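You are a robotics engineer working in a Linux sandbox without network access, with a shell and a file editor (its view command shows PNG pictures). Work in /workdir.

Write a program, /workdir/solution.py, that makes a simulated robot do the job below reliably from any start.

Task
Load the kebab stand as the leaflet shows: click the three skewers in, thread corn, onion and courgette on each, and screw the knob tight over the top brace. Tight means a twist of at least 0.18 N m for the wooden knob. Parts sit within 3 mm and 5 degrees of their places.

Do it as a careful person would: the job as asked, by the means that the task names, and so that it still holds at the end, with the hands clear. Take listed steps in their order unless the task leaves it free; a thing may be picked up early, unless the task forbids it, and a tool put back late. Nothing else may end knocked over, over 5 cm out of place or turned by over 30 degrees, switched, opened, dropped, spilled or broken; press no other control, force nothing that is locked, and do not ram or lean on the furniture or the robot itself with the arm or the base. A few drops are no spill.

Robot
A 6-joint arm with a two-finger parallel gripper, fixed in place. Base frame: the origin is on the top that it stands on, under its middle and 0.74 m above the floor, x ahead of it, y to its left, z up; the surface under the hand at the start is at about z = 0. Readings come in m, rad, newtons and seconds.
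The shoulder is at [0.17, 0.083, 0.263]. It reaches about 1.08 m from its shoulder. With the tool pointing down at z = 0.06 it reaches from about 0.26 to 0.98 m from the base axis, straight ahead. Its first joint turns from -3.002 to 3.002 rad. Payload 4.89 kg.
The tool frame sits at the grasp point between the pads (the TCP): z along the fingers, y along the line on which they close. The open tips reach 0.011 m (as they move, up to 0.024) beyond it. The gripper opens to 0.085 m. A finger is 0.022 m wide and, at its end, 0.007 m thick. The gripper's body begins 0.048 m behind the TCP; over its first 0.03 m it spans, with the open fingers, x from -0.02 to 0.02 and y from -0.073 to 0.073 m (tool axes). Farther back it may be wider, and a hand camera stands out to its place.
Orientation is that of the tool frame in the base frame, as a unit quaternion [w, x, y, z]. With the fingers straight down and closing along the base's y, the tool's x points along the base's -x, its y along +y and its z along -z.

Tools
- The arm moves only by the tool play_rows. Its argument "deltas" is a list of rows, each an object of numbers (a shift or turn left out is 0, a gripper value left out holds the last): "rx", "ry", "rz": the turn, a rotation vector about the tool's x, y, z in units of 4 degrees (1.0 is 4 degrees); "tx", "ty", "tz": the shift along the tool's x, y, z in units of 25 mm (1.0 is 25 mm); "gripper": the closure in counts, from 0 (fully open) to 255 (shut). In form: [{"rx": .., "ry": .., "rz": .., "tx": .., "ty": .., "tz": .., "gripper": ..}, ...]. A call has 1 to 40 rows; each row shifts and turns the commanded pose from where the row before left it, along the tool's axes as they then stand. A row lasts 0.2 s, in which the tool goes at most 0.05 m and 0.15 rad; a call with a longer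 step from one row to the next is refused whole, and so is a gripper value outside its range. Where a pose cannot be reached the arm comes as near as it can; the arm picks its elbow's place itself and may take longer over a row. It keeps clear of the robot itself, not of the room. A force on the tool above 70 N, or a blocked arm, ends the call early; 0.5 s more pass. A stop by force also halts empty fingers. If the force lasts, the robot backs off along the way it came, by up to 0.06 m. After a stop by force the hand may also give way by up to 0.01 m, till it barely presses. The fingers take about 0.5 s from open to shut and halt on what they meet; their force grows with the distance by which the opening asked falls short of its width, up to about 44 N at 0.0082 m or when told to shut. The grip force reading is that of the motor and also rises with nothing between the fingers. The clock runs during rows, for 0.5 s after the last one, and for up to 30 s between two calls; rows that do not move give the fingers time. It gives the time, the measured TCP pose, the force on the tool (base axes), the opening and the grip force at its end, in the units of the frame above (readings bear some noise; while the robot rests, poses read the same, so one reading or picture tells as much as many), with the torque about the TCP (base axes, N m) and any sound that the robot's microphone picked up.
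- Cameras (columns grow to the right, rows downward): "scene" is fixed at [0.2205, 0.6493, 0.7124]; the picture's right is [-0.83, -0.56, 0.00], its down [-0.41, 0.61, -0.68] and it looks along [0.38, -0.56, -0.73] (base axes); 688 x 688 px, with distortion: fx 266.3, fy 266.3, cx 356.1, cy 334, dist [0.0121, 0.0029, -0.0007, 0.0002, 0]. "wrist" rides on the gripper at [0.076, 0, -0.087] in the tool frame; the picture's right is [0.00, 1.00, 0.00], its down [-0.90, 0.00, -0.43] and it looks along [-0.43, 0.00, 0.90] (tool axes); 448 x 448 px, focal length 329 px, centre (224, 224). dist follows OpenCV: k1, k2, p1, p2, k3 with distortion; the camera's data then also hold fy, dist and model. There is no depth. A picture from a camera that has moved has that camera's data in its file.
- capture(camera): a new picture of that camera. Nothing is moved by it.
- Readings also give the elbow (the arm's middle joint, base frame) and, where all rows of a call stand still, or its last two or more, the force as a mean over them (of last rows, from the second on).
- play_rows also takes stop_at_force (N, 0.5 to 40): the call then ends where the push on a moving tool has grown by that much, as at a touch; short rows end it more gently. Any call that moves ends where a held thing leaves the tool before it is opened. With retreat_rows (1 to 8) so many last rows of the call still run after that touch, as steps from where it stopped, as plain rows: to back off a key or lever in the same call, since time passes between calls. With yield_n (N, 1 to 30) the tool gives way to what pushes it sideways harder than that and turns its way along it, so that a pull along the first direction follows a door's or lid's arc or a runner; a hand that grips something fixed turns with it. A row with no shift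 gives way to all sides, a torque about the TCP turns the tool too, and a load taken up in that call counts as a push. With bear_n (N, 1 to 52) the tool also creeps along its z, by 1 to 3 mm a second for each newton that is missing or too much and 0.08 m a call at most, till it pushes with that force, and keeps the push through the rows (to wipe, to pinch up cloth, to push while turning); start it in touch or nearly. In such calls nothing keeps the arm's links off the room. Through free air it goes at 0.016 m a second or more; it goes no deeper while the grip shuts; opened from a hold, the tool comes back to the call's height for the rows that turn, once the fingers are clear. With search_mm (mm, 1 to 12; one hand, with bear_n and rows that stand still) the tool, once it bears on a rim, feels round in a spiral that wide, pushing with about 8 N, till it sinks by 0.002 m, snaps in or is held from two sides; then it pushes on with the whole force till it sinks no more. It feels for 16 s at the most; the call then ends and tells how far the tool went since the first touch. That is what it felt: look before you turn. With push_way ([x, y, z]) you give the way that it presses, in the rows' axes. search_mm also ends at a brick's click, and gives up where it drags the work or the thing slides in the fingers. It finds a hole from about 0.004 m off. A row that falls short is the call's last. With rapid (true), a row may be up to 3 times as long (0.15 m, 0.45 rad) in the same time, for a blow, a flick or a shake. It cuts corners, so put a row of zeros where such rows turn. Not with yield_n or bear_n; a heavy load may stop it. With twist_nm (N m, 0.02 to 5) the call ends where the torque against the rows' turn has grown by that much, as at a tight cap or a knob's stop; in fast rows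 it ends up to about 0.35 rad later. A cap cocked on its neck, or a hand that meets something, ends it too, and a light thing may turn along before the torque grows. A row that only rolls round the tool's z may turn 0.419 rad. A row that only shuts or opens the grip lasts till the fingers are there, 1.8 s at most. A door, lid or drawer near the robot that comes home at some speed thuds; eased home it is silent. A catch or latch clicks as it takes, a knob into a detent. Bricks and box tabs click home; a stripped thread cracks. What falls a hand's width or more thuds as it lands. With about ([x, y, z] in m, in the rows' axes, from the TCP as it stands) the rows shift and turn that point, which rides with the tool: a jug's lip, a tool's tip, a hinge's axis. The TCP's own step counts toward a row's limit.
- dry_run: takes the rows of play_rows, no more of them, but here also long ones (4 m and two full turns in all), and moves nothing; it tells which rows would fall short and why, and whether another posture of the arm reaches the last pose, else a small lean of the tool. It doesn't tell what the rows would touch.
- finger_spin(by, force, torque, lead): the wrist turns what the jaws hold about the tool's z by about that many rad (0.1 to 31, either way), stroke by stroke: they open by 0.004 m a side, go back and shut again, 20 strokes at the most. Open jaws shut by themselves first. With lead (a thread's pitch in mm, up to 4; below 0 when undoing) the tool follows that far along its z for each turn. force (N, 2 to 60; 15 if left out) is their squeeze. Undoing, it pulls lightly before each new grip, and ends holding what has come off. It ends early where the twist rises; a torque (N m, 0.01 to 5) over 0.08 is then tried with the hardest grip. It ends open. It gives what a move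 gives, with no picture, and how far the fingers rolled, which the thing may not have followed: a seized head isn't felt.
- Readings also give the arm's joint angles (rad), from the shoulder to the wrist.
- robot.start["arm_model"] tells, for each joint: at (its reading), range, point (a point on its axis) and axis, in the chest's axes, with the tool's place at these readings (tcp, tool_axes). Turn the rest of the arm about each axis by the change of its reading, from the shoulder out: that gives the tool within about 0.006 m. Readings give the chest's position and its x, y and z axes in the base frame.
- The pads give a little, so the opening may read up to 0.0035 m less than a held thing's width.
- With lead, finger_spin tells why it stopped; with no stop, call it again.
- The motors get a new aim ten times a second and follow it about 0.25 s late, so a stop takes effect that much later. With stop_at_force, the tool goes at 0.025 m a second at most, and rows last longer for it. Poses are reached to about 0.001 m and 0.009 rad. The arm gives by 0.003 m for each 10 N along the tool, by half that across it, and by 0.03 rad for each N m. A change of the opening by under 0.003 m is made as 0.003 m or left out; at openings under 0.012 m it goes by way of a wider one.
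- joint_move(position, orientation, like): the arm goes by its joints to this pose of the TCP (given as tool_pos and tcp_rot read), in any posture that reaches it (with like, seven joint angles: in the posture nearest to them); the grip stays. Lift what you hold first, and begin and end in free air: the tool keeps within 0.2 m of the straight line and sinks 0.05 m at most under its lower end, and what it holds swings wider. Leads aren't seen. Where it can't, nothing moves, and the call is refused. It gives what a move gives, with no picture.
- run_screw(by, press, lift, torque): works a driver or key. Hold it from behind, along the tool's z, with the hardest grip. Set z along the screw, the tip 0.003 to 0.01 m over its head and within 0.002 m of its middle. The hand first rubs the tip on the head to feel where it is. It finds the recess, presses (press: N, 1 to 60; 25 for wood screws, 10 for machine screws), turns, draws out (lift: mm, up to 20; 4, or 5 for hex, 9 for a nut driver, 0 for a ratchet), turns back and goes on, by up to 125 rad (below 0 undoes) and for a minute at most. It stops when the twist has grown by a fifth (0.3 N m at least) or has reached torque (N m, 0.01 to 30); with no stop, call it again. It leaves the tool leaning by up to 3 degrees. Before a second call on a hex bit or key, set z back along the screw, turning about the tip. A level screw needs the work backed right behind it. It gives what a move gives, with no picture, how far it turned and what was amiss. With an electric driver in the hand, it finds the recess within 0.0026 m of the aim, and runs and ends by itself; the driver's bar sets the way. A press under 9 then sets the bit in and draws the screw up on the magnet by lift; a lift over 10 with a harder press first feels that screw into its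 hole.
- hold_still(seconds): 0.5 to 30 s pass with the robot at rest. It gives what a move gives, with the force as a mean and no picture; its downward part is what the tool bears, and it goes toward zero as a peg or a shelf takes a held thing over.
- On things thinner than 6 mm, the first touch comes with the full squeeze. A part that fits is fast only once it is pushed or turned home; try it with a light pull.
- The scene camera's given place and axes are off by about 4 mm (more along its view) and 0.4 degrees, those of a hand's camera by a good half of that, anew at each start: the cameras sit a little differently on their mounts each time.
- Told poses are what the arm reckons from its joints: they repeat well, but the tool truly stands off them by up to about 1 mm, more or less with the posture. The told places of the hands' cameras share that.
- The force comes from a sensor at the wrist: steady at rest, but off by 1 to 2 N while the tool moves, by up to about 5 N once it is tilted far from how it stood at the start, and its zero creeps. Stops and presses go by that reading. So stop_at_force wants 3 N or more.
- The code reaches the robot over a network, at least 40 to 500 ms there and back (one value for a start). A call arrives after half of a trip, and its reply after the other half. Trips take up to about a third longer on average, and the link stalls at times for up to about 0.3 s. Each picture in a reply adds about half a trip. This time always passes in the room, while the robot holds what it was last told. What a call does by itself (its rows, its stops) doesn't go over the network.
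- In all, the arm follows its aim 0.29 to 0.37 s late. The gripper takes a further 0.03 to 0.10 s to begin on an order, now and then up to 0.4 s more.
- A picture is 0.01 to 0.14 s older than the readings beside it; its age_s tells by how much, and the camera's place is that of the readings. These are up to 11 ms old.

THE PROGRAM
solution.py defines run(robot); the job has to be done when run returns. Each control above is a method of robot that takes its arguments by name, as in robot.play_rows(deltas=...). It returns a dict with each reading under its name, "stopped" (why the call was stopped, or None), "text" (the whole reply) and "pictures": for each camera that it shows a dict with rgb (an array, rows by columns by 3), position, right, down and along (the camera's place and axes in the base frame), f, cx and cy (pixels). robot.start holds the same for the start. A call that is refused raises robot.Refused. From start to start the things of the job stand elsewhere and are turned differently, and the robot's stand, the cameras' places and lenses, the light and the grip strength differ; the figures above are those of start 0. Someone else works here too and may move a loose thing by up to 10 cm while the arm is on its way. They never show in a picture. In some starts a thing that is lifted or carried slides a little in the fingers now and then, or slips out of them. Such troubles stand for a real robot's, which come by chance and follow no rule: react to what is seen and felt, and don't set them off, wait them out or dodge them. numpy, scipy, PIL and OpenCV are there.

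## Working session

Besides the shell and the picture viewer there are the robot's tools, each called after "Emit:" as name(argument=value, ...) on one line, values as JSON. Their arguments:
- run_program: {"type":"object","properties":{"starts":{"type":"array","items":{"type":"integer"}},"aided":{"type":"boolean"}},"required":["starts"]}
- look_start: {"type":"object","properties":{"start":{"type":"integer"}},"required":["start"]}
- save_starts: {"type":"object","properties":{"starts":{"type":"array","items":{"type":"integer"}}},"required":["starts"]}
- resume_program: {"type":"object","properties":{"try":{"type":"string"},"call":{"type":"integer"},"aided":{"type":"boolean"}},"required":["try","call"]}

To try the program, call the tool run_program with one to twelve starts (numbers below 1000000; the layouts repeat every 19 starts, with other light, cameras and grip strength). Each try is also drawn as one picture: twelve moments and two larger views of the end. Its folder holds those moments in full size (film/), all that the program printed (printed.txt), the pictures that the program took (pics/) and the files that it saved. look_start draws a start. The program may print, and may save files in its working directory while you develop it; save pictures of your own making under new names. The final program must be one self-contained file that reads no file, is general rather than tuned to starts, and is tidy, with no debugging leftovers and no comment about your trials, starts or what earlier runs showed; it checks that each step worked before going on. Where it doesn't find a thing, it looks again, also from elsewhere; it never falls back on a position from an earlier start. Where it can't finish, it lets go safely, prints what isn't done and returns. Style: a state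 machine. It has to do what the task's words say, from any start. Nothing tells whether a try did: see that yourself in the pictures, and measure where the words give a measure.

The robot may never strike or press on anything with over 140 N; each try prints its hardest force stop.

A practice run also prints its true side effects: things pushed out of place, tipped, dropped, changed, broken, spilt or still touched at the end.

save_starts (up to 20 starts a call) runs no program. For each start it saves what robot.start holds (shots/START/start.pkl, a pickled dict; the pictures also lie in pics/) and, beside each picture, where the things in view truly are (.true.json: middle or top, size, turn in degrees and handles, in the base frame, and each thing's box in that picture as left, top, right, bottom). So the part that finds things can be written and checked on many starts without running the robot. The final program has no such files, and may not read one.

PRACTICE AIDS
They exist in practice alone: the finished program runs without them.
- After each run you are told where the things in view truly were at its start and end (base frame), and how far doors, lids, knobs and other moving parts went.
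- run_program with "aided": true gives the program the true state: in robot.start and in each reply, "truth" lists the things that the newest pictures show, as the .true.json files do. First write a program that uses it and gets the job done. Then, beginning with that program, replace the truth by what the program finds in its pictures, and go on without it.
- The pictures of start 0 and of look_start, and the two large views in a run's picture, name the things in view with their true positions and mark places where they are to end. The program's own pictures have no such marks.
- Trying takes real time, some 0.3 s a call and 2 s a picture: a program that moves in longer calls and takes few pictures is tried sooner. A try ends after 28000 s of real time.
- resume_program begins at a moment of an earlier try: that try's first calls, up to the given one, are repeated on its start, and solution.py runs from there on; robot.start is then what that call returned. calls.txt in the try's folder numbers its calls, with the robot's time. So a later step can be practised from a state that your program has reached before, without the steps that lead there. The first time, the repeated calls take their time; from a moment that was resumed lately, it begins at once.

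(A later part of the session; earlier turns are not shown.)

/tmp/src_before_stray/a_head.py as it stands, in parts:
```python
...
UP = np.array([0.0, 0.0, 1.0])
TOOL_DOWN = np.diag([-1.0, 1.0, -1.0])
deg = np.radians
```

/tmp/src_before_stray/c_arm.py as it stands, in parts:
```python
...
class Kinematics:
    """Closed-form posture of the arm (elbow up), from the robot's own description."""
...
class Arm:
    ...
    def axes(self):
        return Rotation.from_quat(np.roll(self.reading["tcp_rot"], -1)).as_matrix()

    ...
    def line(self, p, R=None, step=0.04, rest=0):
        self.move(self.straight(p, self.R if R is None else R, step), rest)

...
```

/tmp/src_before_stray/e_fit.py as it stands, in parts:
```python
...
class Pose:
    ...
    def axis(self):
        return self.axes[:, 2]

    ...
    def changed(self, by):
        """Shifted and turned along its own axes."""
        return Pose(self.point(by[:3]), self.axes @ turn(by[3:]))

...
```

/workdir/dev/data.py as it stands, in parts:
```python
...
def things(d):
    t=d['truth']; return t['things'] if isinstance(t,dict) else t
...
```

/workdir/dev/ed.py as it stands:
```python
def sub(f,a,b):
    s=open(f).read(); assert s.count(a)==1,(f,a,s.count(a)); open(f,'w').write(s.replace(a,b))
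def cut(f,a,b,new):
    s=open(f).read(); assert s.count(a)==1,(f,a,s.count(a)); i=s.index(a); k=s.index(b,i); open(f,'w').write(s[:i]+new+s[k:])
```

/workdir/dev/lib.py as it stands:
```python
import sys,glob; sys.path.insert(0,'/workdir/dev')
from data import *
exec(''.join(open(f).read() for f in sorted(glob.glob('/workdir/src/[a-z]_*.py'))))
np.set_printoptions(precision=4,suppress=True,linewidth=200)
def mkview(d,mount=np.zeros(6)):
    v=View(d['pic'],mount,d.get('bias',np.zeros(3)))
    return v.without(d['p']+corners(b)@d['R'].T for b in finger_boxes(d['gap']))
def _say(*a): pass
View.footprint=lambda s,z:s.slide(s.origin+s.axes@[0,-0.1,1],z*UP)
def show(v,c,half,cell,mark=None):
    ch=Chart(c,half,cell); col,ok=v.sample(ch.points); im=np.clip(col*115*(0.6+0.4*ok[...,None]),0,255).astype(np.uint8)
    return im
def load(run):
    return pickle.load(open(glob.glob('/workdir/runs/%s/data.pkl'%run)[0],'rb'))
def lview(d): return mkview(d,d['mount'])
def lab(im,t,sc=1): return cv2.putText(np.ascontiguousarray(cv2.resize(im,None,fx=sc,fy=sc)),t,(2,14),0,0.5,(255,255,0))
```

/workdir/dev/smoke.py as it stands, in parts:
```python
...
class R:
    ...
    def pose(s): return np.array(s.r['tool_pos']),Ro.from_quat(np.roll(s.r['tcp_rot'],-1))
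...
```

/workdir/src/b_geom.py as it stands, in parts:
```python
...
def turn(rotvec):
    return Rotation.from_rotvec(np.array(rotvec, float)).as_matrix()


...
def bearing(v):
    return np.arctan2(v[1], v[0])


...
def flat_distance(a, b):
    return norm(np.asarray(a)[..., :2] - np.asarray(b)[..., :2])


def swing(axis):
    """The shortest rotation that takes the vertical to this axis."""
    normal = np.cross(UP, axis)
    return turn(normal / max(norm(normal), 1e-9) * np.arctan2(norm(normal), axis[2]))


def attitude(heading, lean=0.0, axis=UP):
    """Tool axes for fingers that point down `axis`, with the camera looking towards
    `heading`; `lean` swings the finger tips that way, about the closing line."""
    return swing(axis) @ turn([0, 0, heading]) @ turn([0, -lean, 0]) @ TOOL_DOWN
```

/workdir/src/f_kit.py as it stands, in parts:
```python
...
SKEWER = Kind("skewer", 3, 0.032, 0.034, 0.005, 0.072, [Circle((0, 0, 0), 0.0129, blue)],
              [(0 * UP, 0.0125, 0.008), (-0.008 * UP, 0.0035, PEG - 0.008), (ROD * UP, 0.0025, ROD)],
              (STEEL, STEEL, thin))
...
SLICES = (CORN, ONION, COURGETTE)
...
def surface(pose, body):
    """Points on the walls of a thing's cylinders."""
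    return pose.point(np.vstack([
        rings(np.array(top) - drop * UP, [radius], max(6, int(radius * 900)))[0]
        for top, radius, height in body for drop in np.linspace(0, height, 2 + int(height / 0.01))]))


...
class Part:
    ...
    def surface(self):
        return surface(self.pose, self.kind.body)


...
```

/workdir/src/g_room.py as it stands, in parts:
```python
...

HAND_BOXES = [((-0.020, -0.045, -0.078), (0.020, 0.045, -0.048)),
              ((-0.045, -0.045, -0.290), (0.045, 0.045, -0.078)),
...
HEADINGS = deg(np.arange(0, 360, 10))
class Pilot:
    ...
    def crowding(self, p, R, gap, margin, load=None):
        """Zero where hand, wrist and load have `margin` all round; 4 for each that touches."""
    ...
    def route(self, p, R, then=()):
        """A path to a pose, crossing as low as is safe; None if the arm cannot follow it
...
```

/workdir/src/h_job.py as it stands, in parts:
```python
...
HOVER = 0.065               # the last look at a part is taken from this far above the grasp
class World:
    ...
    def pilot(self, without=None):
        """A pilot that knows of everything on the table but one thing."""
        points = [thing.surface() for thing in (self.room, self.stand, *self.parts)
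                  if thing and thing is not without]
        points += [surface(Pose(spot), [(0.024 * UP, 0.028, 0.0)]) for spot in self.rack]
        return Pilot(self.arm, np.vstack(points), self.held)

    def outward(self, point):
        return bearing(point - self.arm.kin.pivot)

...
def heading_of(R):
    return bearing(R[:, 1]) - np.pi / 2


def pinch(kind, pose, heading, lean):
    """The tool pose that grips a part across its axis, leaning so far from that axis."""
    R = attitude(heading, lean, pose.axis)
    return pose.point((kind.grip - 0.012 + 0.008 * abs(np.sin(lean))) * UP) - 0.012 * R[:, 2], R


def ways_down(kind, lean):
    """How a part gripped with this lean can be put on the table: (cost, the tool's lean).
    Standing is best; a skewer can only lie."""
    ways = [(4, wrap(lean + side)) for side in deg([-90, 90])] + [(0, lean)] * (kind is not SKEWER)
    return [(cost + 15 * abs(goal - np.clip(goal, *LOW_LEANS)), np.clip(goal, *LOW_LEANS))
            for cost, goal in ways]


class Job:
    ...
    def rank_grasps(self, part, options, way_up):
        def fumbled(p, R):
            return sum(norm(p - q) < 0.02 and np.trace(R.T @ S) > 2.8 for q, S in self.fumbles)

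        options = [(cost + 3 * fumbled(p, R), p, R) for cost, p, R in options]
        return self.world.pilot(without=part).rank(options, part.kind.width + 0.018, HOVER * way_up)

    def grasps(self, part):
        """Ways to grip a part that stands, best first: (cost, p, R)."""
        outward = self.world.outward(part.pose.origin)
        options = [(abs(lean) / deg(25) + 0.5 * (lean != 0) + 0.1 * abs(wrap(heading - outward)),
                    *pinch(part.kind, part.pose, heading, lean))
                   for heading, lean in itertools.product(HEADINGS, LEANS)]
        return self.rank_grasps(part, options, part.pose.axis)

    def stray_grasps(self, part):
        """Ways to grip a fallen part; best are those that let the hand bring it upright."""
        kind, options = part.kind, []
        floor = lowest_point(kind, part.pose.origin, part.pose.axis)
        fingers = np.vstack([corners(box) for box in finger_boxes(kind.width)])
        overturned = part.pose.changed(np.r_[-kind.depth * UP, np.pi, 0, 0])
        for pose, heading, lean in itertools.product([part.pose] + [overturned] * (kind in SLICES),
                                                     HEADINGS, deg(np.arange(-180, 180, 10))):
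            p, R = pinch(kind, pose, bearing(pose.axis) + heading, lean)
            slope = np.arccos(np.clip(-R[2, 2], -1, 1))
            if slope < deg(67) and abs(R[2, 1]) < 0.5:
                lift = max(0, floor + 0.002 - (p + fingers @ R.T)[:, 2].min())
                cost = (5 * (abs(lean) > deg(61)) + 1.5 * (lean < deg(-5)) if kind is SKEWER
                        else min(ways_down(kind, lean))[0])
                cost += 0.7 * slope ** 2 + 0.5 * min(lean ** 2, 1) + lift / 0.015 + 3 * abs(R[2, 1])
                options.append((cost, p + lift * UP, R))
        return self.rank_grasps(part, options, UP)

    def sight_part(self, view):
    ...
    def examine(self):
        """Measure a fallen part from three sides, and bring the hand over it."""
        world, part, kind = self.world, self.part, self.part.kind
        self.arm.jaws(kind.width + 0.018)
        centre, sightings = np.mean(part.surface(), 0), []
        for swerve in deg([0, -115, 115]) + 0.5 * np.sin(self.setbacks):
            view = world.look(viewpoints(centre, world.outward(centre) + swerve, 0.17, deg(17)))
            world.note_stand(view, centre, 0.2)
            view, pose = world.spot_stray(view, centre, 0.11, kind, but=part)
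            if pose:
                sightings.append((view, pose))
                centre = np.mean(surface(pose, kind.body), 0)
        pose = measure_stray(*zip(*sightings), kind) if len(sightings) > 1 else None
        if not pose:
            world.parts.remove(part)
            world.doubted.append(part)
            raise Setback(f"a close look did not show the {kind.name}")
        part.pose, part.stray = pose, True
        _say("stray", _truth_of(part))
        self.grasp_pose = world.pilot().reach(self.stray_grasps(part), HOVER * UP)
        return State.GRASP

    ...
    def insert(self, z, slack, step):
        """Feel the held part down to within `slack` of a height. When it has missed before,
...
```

View /workdir/dev/v.png

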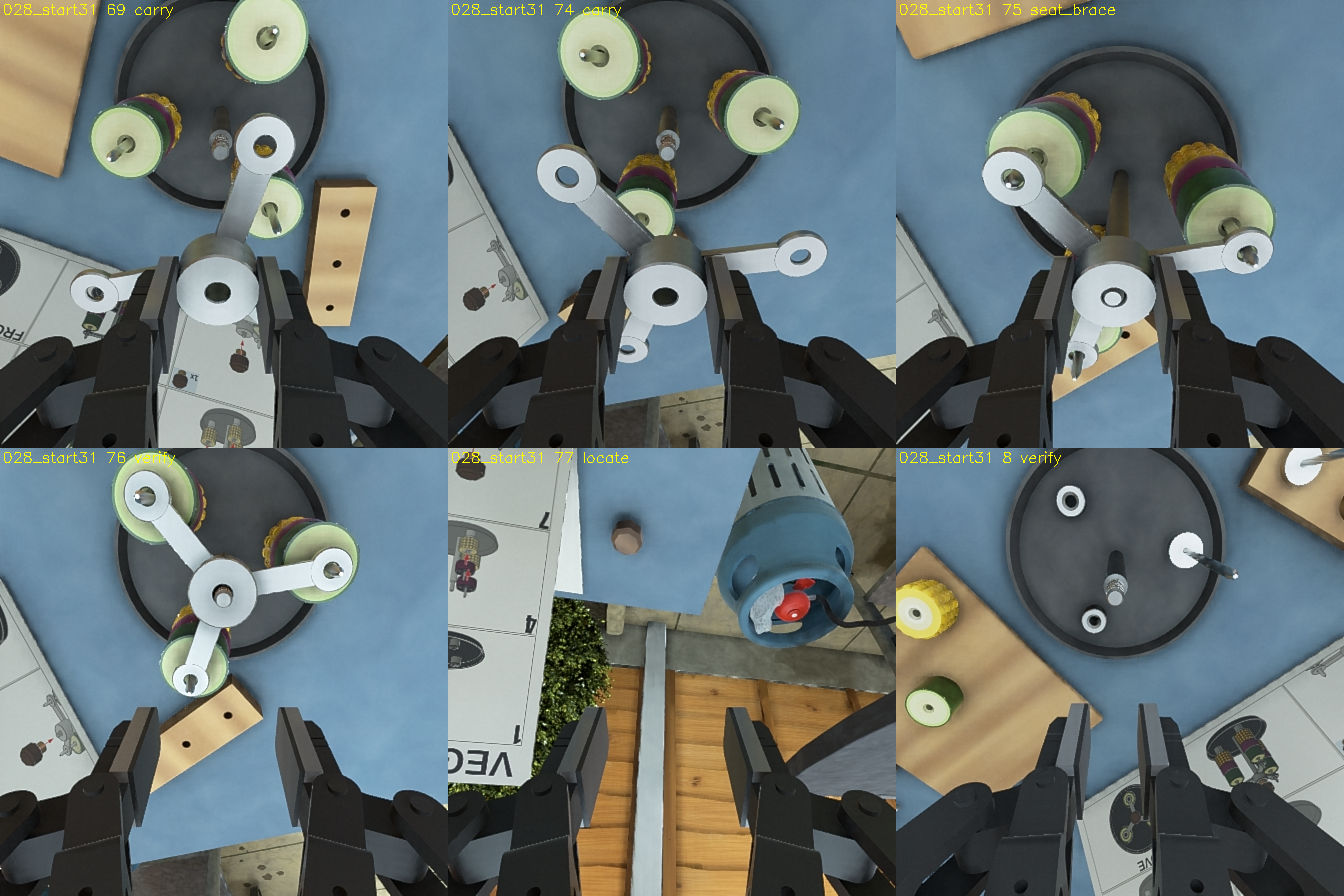

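```bash
cd /workdir && cat dev/smoke.py; cat dev/data.py; ls runs/028_start31 | grep snap | tr '\n' ' '; cat > dev/snaplib.py <<'E'
exec(open('/workdir/dev/lib.py').read())
import zlib,io,pickle
class FakeRobot:
    class Refused(Exception): pass
    def __init__(s): s.start=pickle.load(open('/workdir/shots/0/start.pkl','rb'))
    def dry_run(s,**k): return dict(text='')
def unsnap(pat):
    f=sorted(glob.glob('/workdir/runs/'+pat))[0]; r=FakeRobot()
    class U(pickle.Unpickler):
        def persistent_load(s,k): return r if k=='_proxy' else globals()[k]
    return U(io.BytesIO(zlib.decompress(open(f,'rb').read()))).load()[1]
E
cat > /tmp/k1.py <<'E'
exec(open('/workdir/dev/snaplib.py').read())
j=unsnap('028_start31/snap_515_choose*'); w=j.world; arm=j.arm
print(arm.kin.pivot, flat_distance(j.part.pose.origin,arm.kin.pivot), np.degrees(w.outward(j.part.pose.origin)))
for n,(c,p,R) in enumerate(j.grasps(j.part)):
    if n>14: break
    pl=w.pilot(without=j.part)
    print(round(c,2),np.degrees(heading_of(R)).round(),R[:,2].round(2),[round(pl.crowding(p+s*HOVER*UP,R,0.05,0.014),1) for s in(0,.5,1)],[round(pl.crowding(p+s*HOVER*UP,R,0.05,0.008),1) for s in(0,.5,1,2,3)])
P=w.room.surface(); k=j.part.pose.origin
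H=np.zeros((41,41))
for p in P:
    i,jj=np.round((p[:2]-k[:2])/0.01).astype(int)+20
    if 0<=i<41 and 0<=jj<41: H[i,jj]=max(H[i,jj],p[2])
for i in range(40,-1,-1): print(''.join('%3d'%round(100*H[i,jj]) if H[i,jj] else ('  K' if (i,jj)==(20,20) else '  .') for jj in range(40,-1,-1)))
E
python3 /tmp/k1.py
```

```text
import pickle,runpy,os,sys,numpy as np,ast,builtins,symtable
from scipy.spatial.transform import Rotation as Ro
src=open('/workdir/solution.py').read()
os.makedirs('/tmp/smoke',exist_ok=True); os.chdir('/tmp/smoke')
G=runpy.run_path('/workdir/solution.py')
def walk(t):
    for s in t.get_symbols():
        if s.is_global() and s.is_referenced() and s.get_name() not in G and not hasattr(builtins,s.get_name()) and s.get_name() not in('eye','out','_F','_RESUME','_prepare'): print('UNDEFINED',s.get_name(),'in',t.get_name())
    for c in t.get_children(): walk(c)
walk(symtable.symtable(src,'s','exec'))
T=ast.parse(src); defined={n.name for n in ast.walk(T) if isinstance(n,ast.FunctionDef)}|{n.attr for n in ast.walk(T) if isinstance(n,ast.Attribute) and isinstance(n.ctx,ast.Store)}|{n.target.id for n in ast.walk(T) if isinstance(n,ast.AnnAssign)}
for n in ast.walk(T):
    if isinstance(n,ast.Attribute) and (getattr(n.value,'id',None) in('self','arm','world','stand','kind','view','room','pilot','part','fit','pose','held') or getattr(n.value,'attr',None) in('arm','world','stand','kind','room','part','pose','held')) and n.attr not in defined|{'HEIGHTS'}: print('ATTR?',n.attr,n.lineno)
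    if isinstance(n,ast.Attribute) and getattr(n.value,'id',None)=='State' and n.attr not in G['State'].__members__: print('STATE?',n.attr)
class Stop(BaseException): pass
class R:
    class Refused(Exception): pass
    def __init__(s): s.start=pickle.load(open('/workdir/shots/0/start.pkl','rb')); s.r=dict(s.start); s.n=0
    def pose(s): return np.array(s.r['tool_pos']),Ro.from_quat(np.roll(s.r['tcp_rot'],-1))
    def tick(s):
        s.n+=1
        if s.n>12: raise Stop
        return s.r
    def play_rows(s,deltas,**k):
        p,q=s.pose()
        for d in deltas:
            p=p+q.apply([d.get(a,0)*.025 for a in('tx','ty','tz')]); q=q*Ro.from_rotvec([np.radians(4)*d.get(a,0) for a in('rx','ry','rz')])
        s.r=dict(s.r,tool_pos=p.tolist(),tcp_rot=np.roll(q.as_quat(),1).tolist()); return s.tick()
    def __getattr__(s,k): return lambda **kw: s.tick()
if '_RESUME' not in G:
    try: G['run'](R())
    except Stop: print('smoke ok')
import pickle,glob,numpy as np,cv2
def load_all():
    out={}
    for f in sorted(glob.glob('/workdir/runs/011_start*/data.pkl'))+['/workdir/runs/009_start9/data.pkl']:
        out[int(f.split('start')[1].split('/')[0])]=pickle.load(open(f,'rb'))
    return dict(sorted(out.items()))
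def things(d):
    t=d['truth']; return t['things'] if isinstance(t,dict) else t
def grid(ims,cols,f,sc=1):
    ims=[np.ascontiguousarray(i) for i in ims]
    h=max(i.shape[0] for i in ims); w=max(i.shape[1] for i in ims)
    ims=[cv2.copyMakeBorder(i if i.ndim==3 else cv2.cvtColor(i,cv2.COLOR_GRAY2RGB),0,h-i.shape[0],0,w-i.shape[1],0) for i in ims]
    while len(ims)%cols: ims.append(ims[0]*0)
    m=np.vstack([np.hstack(ims[i:i+cols]) for i in range(0,len(ims),cols)])
    if sc!=1: m=cv2.resize(m,None,fx=sc,fy=sc,interpolation=cv2.INTER_AREA if sc<1 else cv2.INTER_CUBIC)
    cv2.imwrite(f,m[...,::-1])
snap_100_carry.z snap_106_click_in.z snap_120_verify.z snap_123_choose.z snap_136_carry.z snap_142_click_in.z snap_149_verify.z snap_152_choose.z snap_165_carry.z snap_171_click_in.z snap_178_verify.z snap_181_choose.z snap_194_carry.z snap_200_thread_on.z snap_204_verify.z snap_207_choose.z snap_226_carry.z snap_232_thread_on.z snap_236_verify.z snap_239_choose.z snap_256_carry.z snap_262_thread_on.z snap_266_verify.z snap_269_choose.z snap_282_carry.z snap_288_thread_on.z snap_292_verify.z snap_295_choose.z snap_308_carry.z snap_314_thread_on.z snap_318_verify.z snap_321_choose.z snap_334_carry.z snap_340_thread_on.z snap_344_verify.z snap_347_choose.z snap_364_carry.z snap_370_thread_on.z snap_374_verify.z snap_377_choose.z snap_390_carry.z snap_396_thread_on.z snap_400_verify.z snap_403_choose.z snap_416_carry.z snap_422_thread_on.z snap_426_verify.z snap_429_choose.z snap_442_carry.z snap_448_seat_brace.z snap_449_recover.z snap_451_carry.z snap_457_seat_brace.z snap_459_recover.z snap_480_carry.z snap_486_seat_brace.z snap_487_recover.z snap_489_carry.z snap_495_seat_brace.z snap_500_verify.z snap_503_choose.z snap_507_recover.z snap_509_choose.z snap_513_recover.z snap_515_choose.z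 snap_519_recover.z snap_521_choose.z snap_525_recover.z snap_527_choose.z snap_531_recover.z snap_533_choose.z snap_537_recover.z snap_539_choose.z snap_53_recover.z snap_543_recover.z snap_545_choose.z snap_549_recover.z snap_551_choose.z snap_555_recover.z snap_557_choose.z snap_561_recover.z snap_563_choose.z snap_567_recover.z snap_569_choose.z snap_573_recover.z snap_575_choose.z snap_579_recover.z snap_581_choose.z snap_60_choose.z snap_60_examine.z snap_83_examine.z [ 0.06   -0.0002  0.2629] 0.981408930247881 -34.600501606131246
101.62 -80.0 [ 0.09 -0.49 -0.87] [np.float64(99.8), np.float64(90.3), np.float64(85.7)] [np.float64(220.3), np.float64(203.2), np.float64(196.4), np.float64(4.2), np.float64(0.0)]
102.35 -240.0 [ 0.15 -0.27 -0.95] [np.float64(98.3), np.float64(100.9), np.float64(65.4)] [np.float64(209.1), np.float64(219.6), np.float64(133.5), inf, inf]
102.38 -240.0 [ 0.25 -0.43 -0.87] [np.float64(100.4), np.float64(89.9), np.float64(80.2)] [np.float64(206.5), np.float64(184.7), np.float64(166.7), np.float64(23.7), np.float64(0.1)]
103.15 -250.0 [ 0.17 -0.47 -0.87] [np.float64(101.2), np.float64(95.9), np.float64(87.3)] [np.float64(212.9), np.float64(205.9), np.float64(193.5), np.float64(14.4), np.float64(0.0)]
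103.95 -260.0 [ 0.09 -0.49 -0.87] [np.float64(102.0), np.float64(90.6), np.float64(85.7)] [np.float64(223.2), np.float64(203.2), np.float64(196.4), np.float64(4.2), np.float64(0.0)]
105.83 -70.0 [ 0.17 -0.47 -0.87] [np.float64(104.1), np.float64(96.2), np.float64(87.1)] [np.float64(218.4), np.float64(206.0), np.float64(193.5), np.float64(14.4), np.float64(0.0)]
108.05 -250.0 [ 0.14 -0.38 -0.91] [np.float64(106.3), np.float64(102.5), np.float64(85.8)] [np.float64(231.3), np.float64(226.5), np.float64(191.9), np.float64(4.2), inf]
110.99 -70.0 [ 0.14 -0.38 -0.91] [np.float64(109.5), np.float64(103.1), np.float64(85.8)] [np.float64(235.9), np.float64(226.6), np.float64(191.9), np.float64(4.2), inf]
113.11 -60.0 [ 0.15 -0.27 -0.95] [np.float64(111.8), np.float64(107.5), np.float64(68.9)] [np.float64(233.7), np.float64(228.7), np.float64(136.6), inf, inf]
113.43 -190.0 [ 0.3  -0.05 -0.95] [np.float64(110.5), np.float64(111.9), np.float64(63.9)] [np.float64(252.9), np.float64(264.2), np.float64(139.9), inf, inf]
115.19 -60.0 [ 0.25 -0.43 -0.87] [np.float64(113.4), np.float64(97.1), np.float64(82.8)] [np.float64(234.6), np.float64(197.2), np.float64(168.7), np.float64(23.7), np.float64(0.1)]
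115.59 -240.0 [ 0.2  -0.35 -0.91] [np.float64(113.9), np.float64(106.8), np.float64(100.3)] [np.float64(246.4), np.float64(232.5), np.float64(224.3), np.float64(9.5), np.float64(0.1)]
128.82 -210.0 [ 0.27 -0.15 -0.95] [np.float64(127.3), np.float64(110.2), np.float64(68.7)] [np.float64(288.5), np.float64(249.4), np.float64(145.5), np.float64(3.4), inf]
131.28 -60.0 [ 0.2  -0.35 -0.91] [np.float64(129.8), np.float64(114.6), np.float64(102.6)] [np.float64(279.0), np.float64(245.2), np.float64(225.7), np.float64(9.5), np.float64(0.1)]
133.65 -200.0 [ 0.29 -0.11 -0.95] [np.float64(132.1), np.float64(109.8), np.float64(68.6)] [np.float64(305.2), np.float64(255.3), np.float64(149.6), np.float64(7.6), inf]
  .  .  .  .  .  .  .  .  .  .  .  .  .  .  .  .  .  .  .  .  .  .  .  .  .  .  .  .  .  .  .  .  .  .  .  .  .  .  .  .  .
  .  .  .  .  .  .  .  .  .  .  .  .  .  .  .  .  .  .  .  .  .  .  .  .  .  .  .  .  .  .  .  .  .  .  .  .  .  .  .  .  .
  .  .  .  .  .  .  .  .  .  .  .  .  .  .  .  .  .  .  .  .  .  .  .  .  .  .  .  .  .  .  .  .  .  .  .  .  .  .  .  .  .
  .  .  .  .  .  .  .  .  .  .  .  .  .  .  .  .  .  .  .  .  .  .  .  .  .  .  .  .  .  .  .  .  .  .  .  .  .  .  .  .  .
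  .  .  .  .  .  .  .  .  .  .  .  .  .  .  .  .  .  .  .  .  .  .  .  .  .  .  .  .  .  .  .  .  .  .  .  .  .  .  .  .  .
  .  .  .  .  .  .  .  .  .  .  .  .  .  .  .  .  .  .  .  .  .  .  .  .  .  .  .  .  .  .  .  .  .  .  .  .  .  .  .  .  .
  .  .  .  .  .  .  .  .  .  .  .  .  .  .  .  .  .  .  .  .  .  .  .  .  .  .  .  .  .  .  .  .  .  .  .  .  .  .  .  .  .
  .  .  .  .  .  .  .  .  .  .  .  .  .  .  .  .  .  .  .  .  .  .  .  .  .  .  .  .  .  .  .  .  .  .  .  .  .  .  .  .  .
  .  .  .  .  .  .  .  .  .  .  .  .  .  .  .  .  .  .  .  .  .  .  .  .  .  .  .  .  .  .  .  .  .  .  .  .  .  .  .  .  .
  .  .  .  .  .  .  .  .  .  .  .  .  .  .  .  .  .  .  .  .  .  .  .  .  .  .  .  .  .  .  .  .  .  .  .  .  .  .  .  .  .
  .  .  .  .  .  .  .  .  .  .  .  .  .  .  .  .  .  .  .  .  .  .  .  .  .  .  .  .  .  .  .  4  4  .  .  .  .  .  .  .  .
  .  .  .  .  .  .  .  .  .  .  .  .  .  .  .  .  .  .  .  .  .  .  .  .  .  .  .  .  .  .  .  .  .  .  .  .  .  .  .  .  .
  .  .  .  .  .  .  .  .  .  .  .  .  .  .  .  .  .  .  .  .  .  .  .  .  .  .  .  .  .  .  .  .  .  .  4  4  .  .  .  .  .
  .  .  .  .  .  .  .  .  .  .  .  .  .  .  .  .  .  .  .  .  .  .  .  .  .  .  .  .  .  .  .  .  .  .  4  4  4  .  .  .  .
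  .  .  .  .  .  .  .  .  .  .  .  .  .  .  .  .  .  .  .  .  .  .  .  .  .  .  .  .  .  .  .  .  4  4  4  4  4  4  .  .  .
  .  .  .  .  .  .  .  .  .  .  .  .  .  .  .  .  .  .  .  .  .  .  .  .  .  .  .  .  .  .  .  .  .  4  4  4  .  .  .  .  .
  .  .  .  .  .  .  .  .  .  .  .  .  .  .  .  .  .  .  .  .  .  .  .  .  .  .  .  .  .  .  .  .  .  .  .  .  .  .  .  .  4
  .  .  .  .  .  .  .  .  .  .  .  .  .  .  .  .  .  .  .  .  .  .  .  .  .  .  .  .  .  .  .  .  .  .  .  .  .  .  .  4  4
  .  .  .  .  .  .  .  .  .  .  .  .  .  .  .  .  .  .  .  .  .  .  .  .  .  .  .  .  .  .  .  .  .  .  .  .  .  .  4  4  4
  .  .  .  .  .  .  .  .  .  .  .  .  .  .  .  .  .  .  .  .  .  .  .  .  .  .  .  .  .  .  .  .  .  .  .  2  4  4  4  4  4
  .  .  .  .  .  .  .  .  .  .  .  .  .  .  .  .  .  .  .  .  K  .  .  .  .  .  .  .  .  .  .  .  .  .  .  .  4  4  4  4  4
  .  .  .  .  .  .  .  .  .  .  .  .  .  .  .  .  .  .  .  .  .  .  .  .  .  .  .  .  .  .  .  .  .  .  .  .  4  4  4  4  4
  .  .  .  .  .  .  .  .  .  .  .  .  .  .  .  .  .  .  .  .  .  .  .  .  .  .  .  .  .  .  .  .  .  .  .  .  4  4  4  4  4
  .  .  .  .  .  .  .  .  .  .  .  .  .  .  .  .  .  .  .  .  .  .  .  .  .  .  .  .  .  .  .  .  .  .  .  .  2  2  2  2  .
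  .  .  .  .  .  .  .  .  .  .  .  .  .  .  .  .  .  .  .  .  .  .  .  .  .  .  .  .  .  .  .  .  .  .  .  .  .  .  .  .  .
  .  .  .  .  .  .  .  .  .  .  .  .  2  2  4  5  6  5  4 12 12 11 10  8  6  6  5  4  2  2  .  .  .  .  .  .  .  .  .  .  .
  .  .  .  .  .  .  .  .  .  .  .  2  4  6  8  8 11 14 15 16 18 19 10  8  8  6  6  5  2  2  .  .  .  .  .  .  .  .  .  .  .
  .  .  .  .  .  .  .  .  .  .  .  4  6  8 10 11 12 16 16 18 20 20 28 27 27 28  6  5  4  2  2  .  .  .  .  .  .  .  .  .  .
  .  .  .  .  .  .  .  .  .  .  .  6  8 10 12 12 16 18 18 20 22 23 28 28 28 29 28 27 25  2  2  .  .  .  .  .  .  .  .  .  .
  .  .  .  .  .  .  .  .  .  .  .  8 10 12 14 15 18 20 20 22 24 29 29 29 29 29 28 27 25 24 22 20 20  .  .  .  .  .  .  .  .
  .  .  .  .  .  .  .  .  .  .  . 10 12 14 16 17 20 20 22 24 26 29 29 29 29 29 28 26 25 24 23 20 20 19 17 16 15 12  .  .  .
  .  .  .  .  .  .  .  .  .  .  . 11 14 16 18 20 22 23 25 26 29 29 29 29 29 29 28 26 25 24 22 20 20 19 17 16 15 12 12 10  8
  .  .  .  .  .  .  .  .  .  .  . 11 17 18 20 22 24 25 27 28 29 29 29 29 29 29 28 26 25 24 22 20 20 19 17 16 14 12 12 10  8
  .  .  .  .  .  .  .  .  .  .  . 10 19 20 22 24 26 27 29 29 29 29 29 29 29 29 28 26 25 24 22 20 20 18 17 16 14 12 12 10  8
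  .  .  .  .  .  .  .  .  .  .  . 10 20 22 24 26 27 29 29 29 29 29 29 29 29 29 28 26 25 24 23 20 20 19 17 16 14 12 12 10  8
  .  .  .  .  .  .  .  .  .  .  . 11 23 24 26 29 29 29 29 29 29 29 29 29 29 29 28 26 25 24 22 20 20 18 17 16 14 12 12 10  8
  .  .  .  .  .  .  .  .  .  .  . 11 25 26 28 29 29 29 29 29 29 29 29 29 29 29 28 26 25 24 22 20 20 18 17 16 14 12 12 11  8
  .  .  .  .  .  .  .  .  .  .  . 11 27 28 29 29 29 29 29 29 29 29 29 29 29 29 28 26 25 24 22 20 20 18 17 16 14 12 12 11 11
  .  .  .  .  .  .  .  .  .  .  . 12 29 29 29 29 29 29 29 29 29 29 29 29 29 29 28 26 25 24 22 20 20 18 17 16 15 14 12 12 12
  .  .  .  .  .  .  .  .  .  .  . 12 29 29 29 29 29 29 29 29 29 29 29 29 29 29 28 26 25 24 22 20 20 29 29 29 29 14 12 12 29
  .  .  .  .  .  .  .  .  .  .  . 12 29 29 29 29 29 29 29 29 29 29 29 29 29 29 28 26 25 24 29 29 29 29 29 29 15 12 12 10  8
```

```bash
cd /workdir && cat > /tmp/k1.py <<'E'
exec(open('/workdir/dev/snaplib.py').read())
import time
j=unsnap('028_start31/snap_515_choose*'); w=j.world; arm=j.arm
LEANS=deg(np.arange(-60,50,6))
t=time.time()
for n,(c,p,R) in enumerate(j.grasps(j.part)):
    if n>8: break
    pl=w.pilot(without=j.part)
    print(round(c,2),np.degrees(heading_of(R)).round(),R[:,2].round(2),np.round([pl.crowding(p+s*HOVER*UP,R,0.05,0.014) for s in(0,.5,1)],1),np.round([pl.crowding(p+s*HOVER*UP,R,0.05,0.008) for s in(0,.5,1,2,3)],1), pl.route(p+HOVER*UP,R) is not None)
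print(time.time()-t, arm.kin.hand, arm.kin.wrist, arm.kin.offset, arm.kin.upper, arm.kin.fore, arm.kin.bend_range)
L=load('028_start31')['log']
for i in (77,78):
    v=lview(L[i]); print(v.origin)
    for u in ((135,145),(128,20),(108,140),(98,320),(118,20)):
        ray=v.axes@[(u[0]-224)/329,(u[1]-224)/329,1]; print(u,[ (v.origin+ray*(z-v.origin[2])/ray[2]).round(3) for z in (0,0.1,0.2,0.3)])
E
python3 /tmp/k1.py
```

```text
26.62 90.0 [-0.   -0.81 -0.59] [23.7 10.3 10.3] [38.8 12.3 12.3  0.   0. ] False
27.55 90.0 [-0.   -0.74 -0.67] [24.9 15.9 15.8] [41.  20.7 20.4  1.8  0. ] False
32.39 -260.0 [ 0.14 -0.8  -0.59] [29.5 21.2 18.1] [40.8 28.8 25.8  1.5  0. ] False
37.55 -260.0 [ 0.13 -0.73 -0.67] [34.9 27.  24.8] [51.4 39.3 37.9 14.3  0. ] False
39.3 90.0 [-0.   -0.67 -0.74] [36.9 30.2 28.8] [65.4 53.7 50.4  9.6  0. ] False
42.73 -260.0 [ 0.15 -0.85 -0.5 ] [39.6 21.1 16.1] [62.9 28.8 24.9  2.4  0. ] False
42.99 -90.0 [-0.   -0.67 -0.74] [40.7 30.2 28.8] [71.5 53.7 50.4  9.6  0. ] False
44.09 -90.0 [-0.   -0.74 -0.67] [41.6 15.9 15.8] [67.5 20.7 20.4  1.8  0. ] False
49.94 -260.0 [ 0.12 -0.66 -0.74] [47.5 40.1 40. ] [80.  71.5 74.  48.1  0. ] False
3.2047042846679688 0.24212103999999998 0.100072665 0.13397884999999998 0.4250250843553896 0.39199725709007815 [0.03491, 2.86234]
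[ 0.8776 -0.3425  0.3364]
(135, 145) [array([ 0.814, -0.664,  0.   ]), array([ 0.833, -0.569,  0.1  ]), array([ 0.852, -0.473,  0.2  ]), array([ 0.871, -0.377,  0.3  ])]
(128, 20) [array([ 0.814, -0.506,  0.   ]), array([ 0.833, -0.457,  0.1  ]), array([ 0.852, -0.409,  0.2  ]), array([ 0.871, -0.36 ,  0.3  ])]
(108, 140) [array([ 0.779, -0.661,  0.   ]), array([ 0.808, -0.567,  0.1  ]), array([ 0.838, -0.472,  0.2  ]), array([ 0.867, -0.377,  0.3  ])]
(98, 320) [array([ 0.666, -1.432,  0.   ]), array([ 0.729, -1.108,  0.1  ]), array([ 0.792, -0.784,  0.2  ]), array([ 0.855, -0.46 ,  0.3  ])]
(118, 20) [array([ 0.805, -0.507,  0.   ]), array([ 0.826, -0.458,  0.1  ]), array([ 0.848, -0.409,  0.2  ]), array([ 0.87, -0.36,  0.3 ])]
[ 0.882  -0.3381  0.3357]
(135, 145) [array([ 0.818, -0.659,  0.   ]), array([ 0.837, -0.564,  0.1  ]), array([ 0.856, -0.468,  0.2  ]), array([ 0.875, -0.372,  0.3  ])]
(128, 20) [array([ 0.819, -0.501,  0.   ]), array([ 0.838, -0.452,  0.1  ]), array([ 0.856, -0.404,  0.2  ]), array([ 0.875, -0.355,  0.3  ])]
(108, 140) [array([ 0.784, -0.657,  0.   ]), array([ 0.813, -0.562,  0.1  ]), array([ 0.842, -0.467,  0.2  ]), array([ 0.872, -0.372,  0.3  ])]
(98, 320) [array([ 0.671, -1.427,  0.   ]), array([ 0.734, -1.102,  0.1  ]), array([ 0.797, -0.778,  0.2  ]), array([ 0.86 , -0.454,  0.3  ])]
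(118, 20) [array([ 0.809, -0.503,  0.   ]), array([ 0.831, -0.454,  0.1  ]), array([ 0.853, -0.405,  0.2  ]), array([ 0.874, -0.356,  0.3  ])]
```

```bash
cd /workdir && cat > /tmp/k2.py <<'E'
exec(open('/workdir/dev/lib.py').read())
import re
rows={}
for f in sorted(glob.glob('/workdir/runs/*/data.pkl')):
    run=f.split('/')[-2]; s=int(run.split('start')[1])
    if not run.startswith(('011','009','027','01','02')): continue
    try: L=pickle.load(open(f,'rb'))
    except Exception: continue
    L=L['log'] if isinstance(L,dict) else L
    for d in L:
        try: T=things(d) or []
        except Exception: continue
        k=[t for t in T if t['name']=='wooden knob']
        if k: rows.setdefault(s%19,[]).append((run,np.round(k[0]['centre'][:2],3).tolist())); break
for s in sorted(rows):
    st=pickle.load(open('/workdir/shots/%d/start.pkl'%s,'rb')); kin=Kinematics(st)
    print(s,kin.pivot.round(2)[:2],[(r[:3],p,round(float(flat_distance(p,kin.pivot)),2)) for r,p in rows[s]][:4])
E
python3 /tmp/k2.py
```

```text
0 [0.06 0.  ] [('011', [0.948, -0.331], 0.95), ('023', [0.948, -0.331], 0.95)]
1 [ 0.06 -0.  ] [('023', [0.919, -0.267], 0.9)]
2 [ 0.06 -0.  ] [('011', [0.691, -0.143], 0.65), ('023', [0.691, -0.143], 0.65)]
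3 [ 0.06 -0.  ] [('023', [0.905, -0.356], 0.92)]
4 [0.06 0.  ] [('011', [0.895, -0.399], 0.93), ('024', [0.895, -0.399], 0.93)]
5 [ 0.06 -0.  ] [('011', [0.977, -0.357], 0.98), ('024', [0.977, -0.357], 0.98)]
6 [0.06 0.  ] [('011', [0.312, 0.954], 0.99), ('024', [0.312, 0.954], 0.99)]
7 [0.06 0.  ] [('024', [0.874, -0.262], 0.86), ('025', [0.874, -0.262], 0.86)]
8 [0.06 0.  ] [('011', [0.674, -0.098], 0.62), ('024', [0.674, -0.098], 0.62)]
9 [0.06 0.  ] [('009', [0.67, -0.089], 0.62), ('012', [0.67, -0.089], 0.62), ('013', [0.67, -0.089], 0.62), ('014', [0.67, -0.089], 0.62)]
10 [0.06 0.  ] [('024', [0.863, -0.379], 0.89)]
11 [ 0.06 -0.  ] [('025', [0.709, -0.052], 0.65), ('027', [0.709, -0.052], 0.65)]
12 [0.06 0.  ] [('011', [0.867, -0.559], 0.98), ('027', [0.867, -0.559], 0.98), ('028', [0.867, -0.559], 0.98)]
13 [0.06 0.  ] [('025', [0.947, -0.432], 0.99), ('027', [0.947, -0.432], 0.99)]
14 [ 0.06 -0.  ] [('011', [0.299, 0.832], 0.87), ('012', [0.299, 0.832], 0.87), ('013', [0.299, 0.832], 0.87), ('014', [0.299, 0.832], 0.87)]
15 [0.06 0.  ] [('011', [0.622, -0.087], 0.57), ('027', [0.622, -0.087], 0.57)]
16 [0.06 0.  ] [('025', [0.752, -0.157], 0.71), ('027', [0.752, -0.157], 0.71)]
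17 [0.06 0.  ] [('011', [1.026, -0.25], 1.0), ('027', [1.026, -0.25], 1.0)]
18 [0.06 0.  ] [('027', [0.867, -0.347], 0.88)]
```

```bash
cd /workdir && cat dev/ed.py && cat > /tmp/p1.py <<'E'
import sys; sys.path.insert(0,'/workdir/dev')
from ed import *
sub('g_room','((-0.020, -0.045, -0.078), (0.020, 0.045, -0.048))','((-0.020, -0.068, -0.078), (0.020, 0.068, -0.048))')
sub('b_geom','''def attitude(heading, lean=0.0, axis=UP):
    """Tool axes for fingers that point down `axis`, with the camera looking towards
    `heading`; `lean` swings the finger tips that way, about the closing line."""
    return swing(axis) @ turn([0, 0, heading]) @ turn([0, -lean, 0]) @ TOOL_DOWN''','''def attitude(heading, lean=0.0, cant=0.0):
    """Tool axes for fingers that point down, with the camera looking towards `heading`;
    `lean` swings the finger tips that way, and `cant` swings them along the closing line."""
    return Rotation.from_euler("ZYX", [heading, -lean, cant]).as_matrix() @ TOOL_DOWN''')
sub('h_job','''def pinch(kind, pose, heading, lean):
    """The tool pose that grips a part across its axis, leaning so far from that axis."""
    R = attitude(heading, lean, pose.axis)''','''def pinch(kind, pose, heading, lean=0.0, cant=0.0):
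    """The tool pose that grips a part across its axis, leaning so far from that axis."""
    R = swing(pose.axis) @ attitude(heading, lean, cant)''')
sub('h_job','''        return self.rank_grasps(part, options, part.pose.axis)

    def stray_grasps(self, part):
        """Ways to grip a fallen part; best are those that let the hand bring it upright."""''','''        yield from itertools.takewhile(lambda option: option[0] < 6,
                                       self.rank_grasps(part, options, part.pose.axis))
        yield from self.awkward_grasps(part)

    def awkward_grasps(self, part):
        """Ways to grip a part that has fallen or is hemmed in; best are those that let the hand
        bring it upright."""''')
cut('h_job','''        overturned = part.pose.changed''','''        return self.rank_grasps(part, options, UP)''','''        overturned = part.pose.changed(np.r_[-kind.depth * UP, np.pi, 0, 0])
        for pose, heading, lean, cant in itertools.product(
                [part.pose] + [overturned] * (kind in SLICES), HEADINGS, deg(np.arange(-180, 180, 10)),
                [0] if kind is SKEWER else deg([0, -12, 12, -24, 24])):
            p, R = pinch(kind, pose, bearing(pose.axis) + heading, lean, cant)
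            slope = np.arccos(np.clip(-R[2, 2], -1, 1))
            if slope < deg(67) and abs(R[2, 1]) < 0.5:
                lift = max(0, floor + 0.002 - (p + fingers @ R.T)[:, 2].min())
                cost = (5 * (abs(lean) > deg(61)) + 1.5 * (lean < deg(-5)) if kind is SKEWER
                        else min(ways_down(kind, lean))[0])
                cost += 0.7 * slope ** 2 + 0.5 * min(lean ** 2, 1) + 3 * abs(R[2, 1]) + 10 * abs(cant)
                options.append((cost + lift / 0.015, p + lift * UP, R))
''')
sub('h_job','self.stray_grasps(part)','self.awkward_grasps(part)')
E
python3 /tmp/p1.py; grep -n "attitude(" src/*.py; sed -n 275,300p src/h_job.py
```

```text
def sub(f,a,b):
    s=open(f).read(); assert s.count(a)==1,(f,a,s.count(a)); open(f,'w').write(s.replace(a,b))
def cut(f,a,b,new):
    s=open(f).read(); assert s.count(a)==1,(f,a,s.count(a)); i=s.index(a); k=s.index(b,i); open(f,'w').write(s[:i]+new+s[k:])
src/b_geom.py:47:def attitude(heading, lean=0.0, axis=UP):
src/g_room.py:168:        R = attitude(heading + swerve, lean)
src/h_job.py:173:    R = attitude(heading, lean, pose.axis)
src/h_job.py:311:        _, _, R = next(self.grasps(self.part), (0, 0, attitude(world.outward(centre))))
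src/h_job.py:454:            R = attitude(heading, lean)
        return self.rank_grasps(part, options, part.pose.axis)

    def stray_grasps(self, part):
        """Ways to grip a fallen part; best are those that let the hand bring it upright."""
        kind, options = part.kind, []
        floor = lowest_point(kind, part.pose.origin, part.pose.axis)
        fingers = np.vstack([corners(box) for box in finger_boxes(kind.width)])
        overturned = part.pose.changed(np.r_[-kind.depth * UP, np.pi, 0, 0])
        for pose, heading, lean in itertools.product([part.pose] + [overturned] * (kind in SLICES),
                                                     HEADINGS, deg(np.arange(-180, 180, 10))):
            p, R = pinch(kind, pose, bearing(pose.axis) + heading, lean)
            slope = np.arccos(np.clip(-R[2, 2], -1, 1))
            if slope < deg(67) and abs(R[2, 1]) < 0.5:
                lift = max(0, floor + 0.002 - (p + fingers @ R.T)[:, 2].min())
                cost = (5 * (abs(lean) > deg(61)) + 1.5 * (lean < deg(-5)) if kind is SKEWER
                        else min(ways_down(kind, lean))[0])
                cost += 0.7 * slope ** 2 + 0.5 * min(lean ** 2, 1) + lift / 0.015 + 3 * abs(R[2, 1])
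                options.append((cost, p + lift * UP, R))
        return self.rank_grasps(part, options, UP)

    def sight_part(self, view):
        """Find the wanted part in a picture, wherever it has got to."""
        old = self.part
        found = [part for part in self.world.note_parts(view, old.pose.origin, 0.15)
                 if part.kind is old.kind]
        if not found:Traceback (most recent call last):
  File "/tmp/p1.py", line 3, in <module>
    sub('g_room','((-0.020, -0.045, -0.078), (0.020, 0.045, -0.048))','((-0.020, -0.068, -0.078), (0.020, 0.068, -0.048))')
    ~~~^^^^^^^^^^^^^^^^^^^^^^^^^^^^^^^^^^^^^^^^^^^^^^^^^^^^^^^^^^^^^^^^^^^^^^^^^^^^^^^^^^^^^^^^^^^^^^^^^^^^^^^^^^^^^^^^^^^^
  File "/workdir/dev/ed.py", line 2, in sub
    s=open(f).read(); assert s.count(a)==1,(f,a,s.count(a)); open(f,'w').write(s.replace(a,b))
      ~~~~^^^
FileNotFoundError: [Errno 2] No such file or directory: 'g_room'
```

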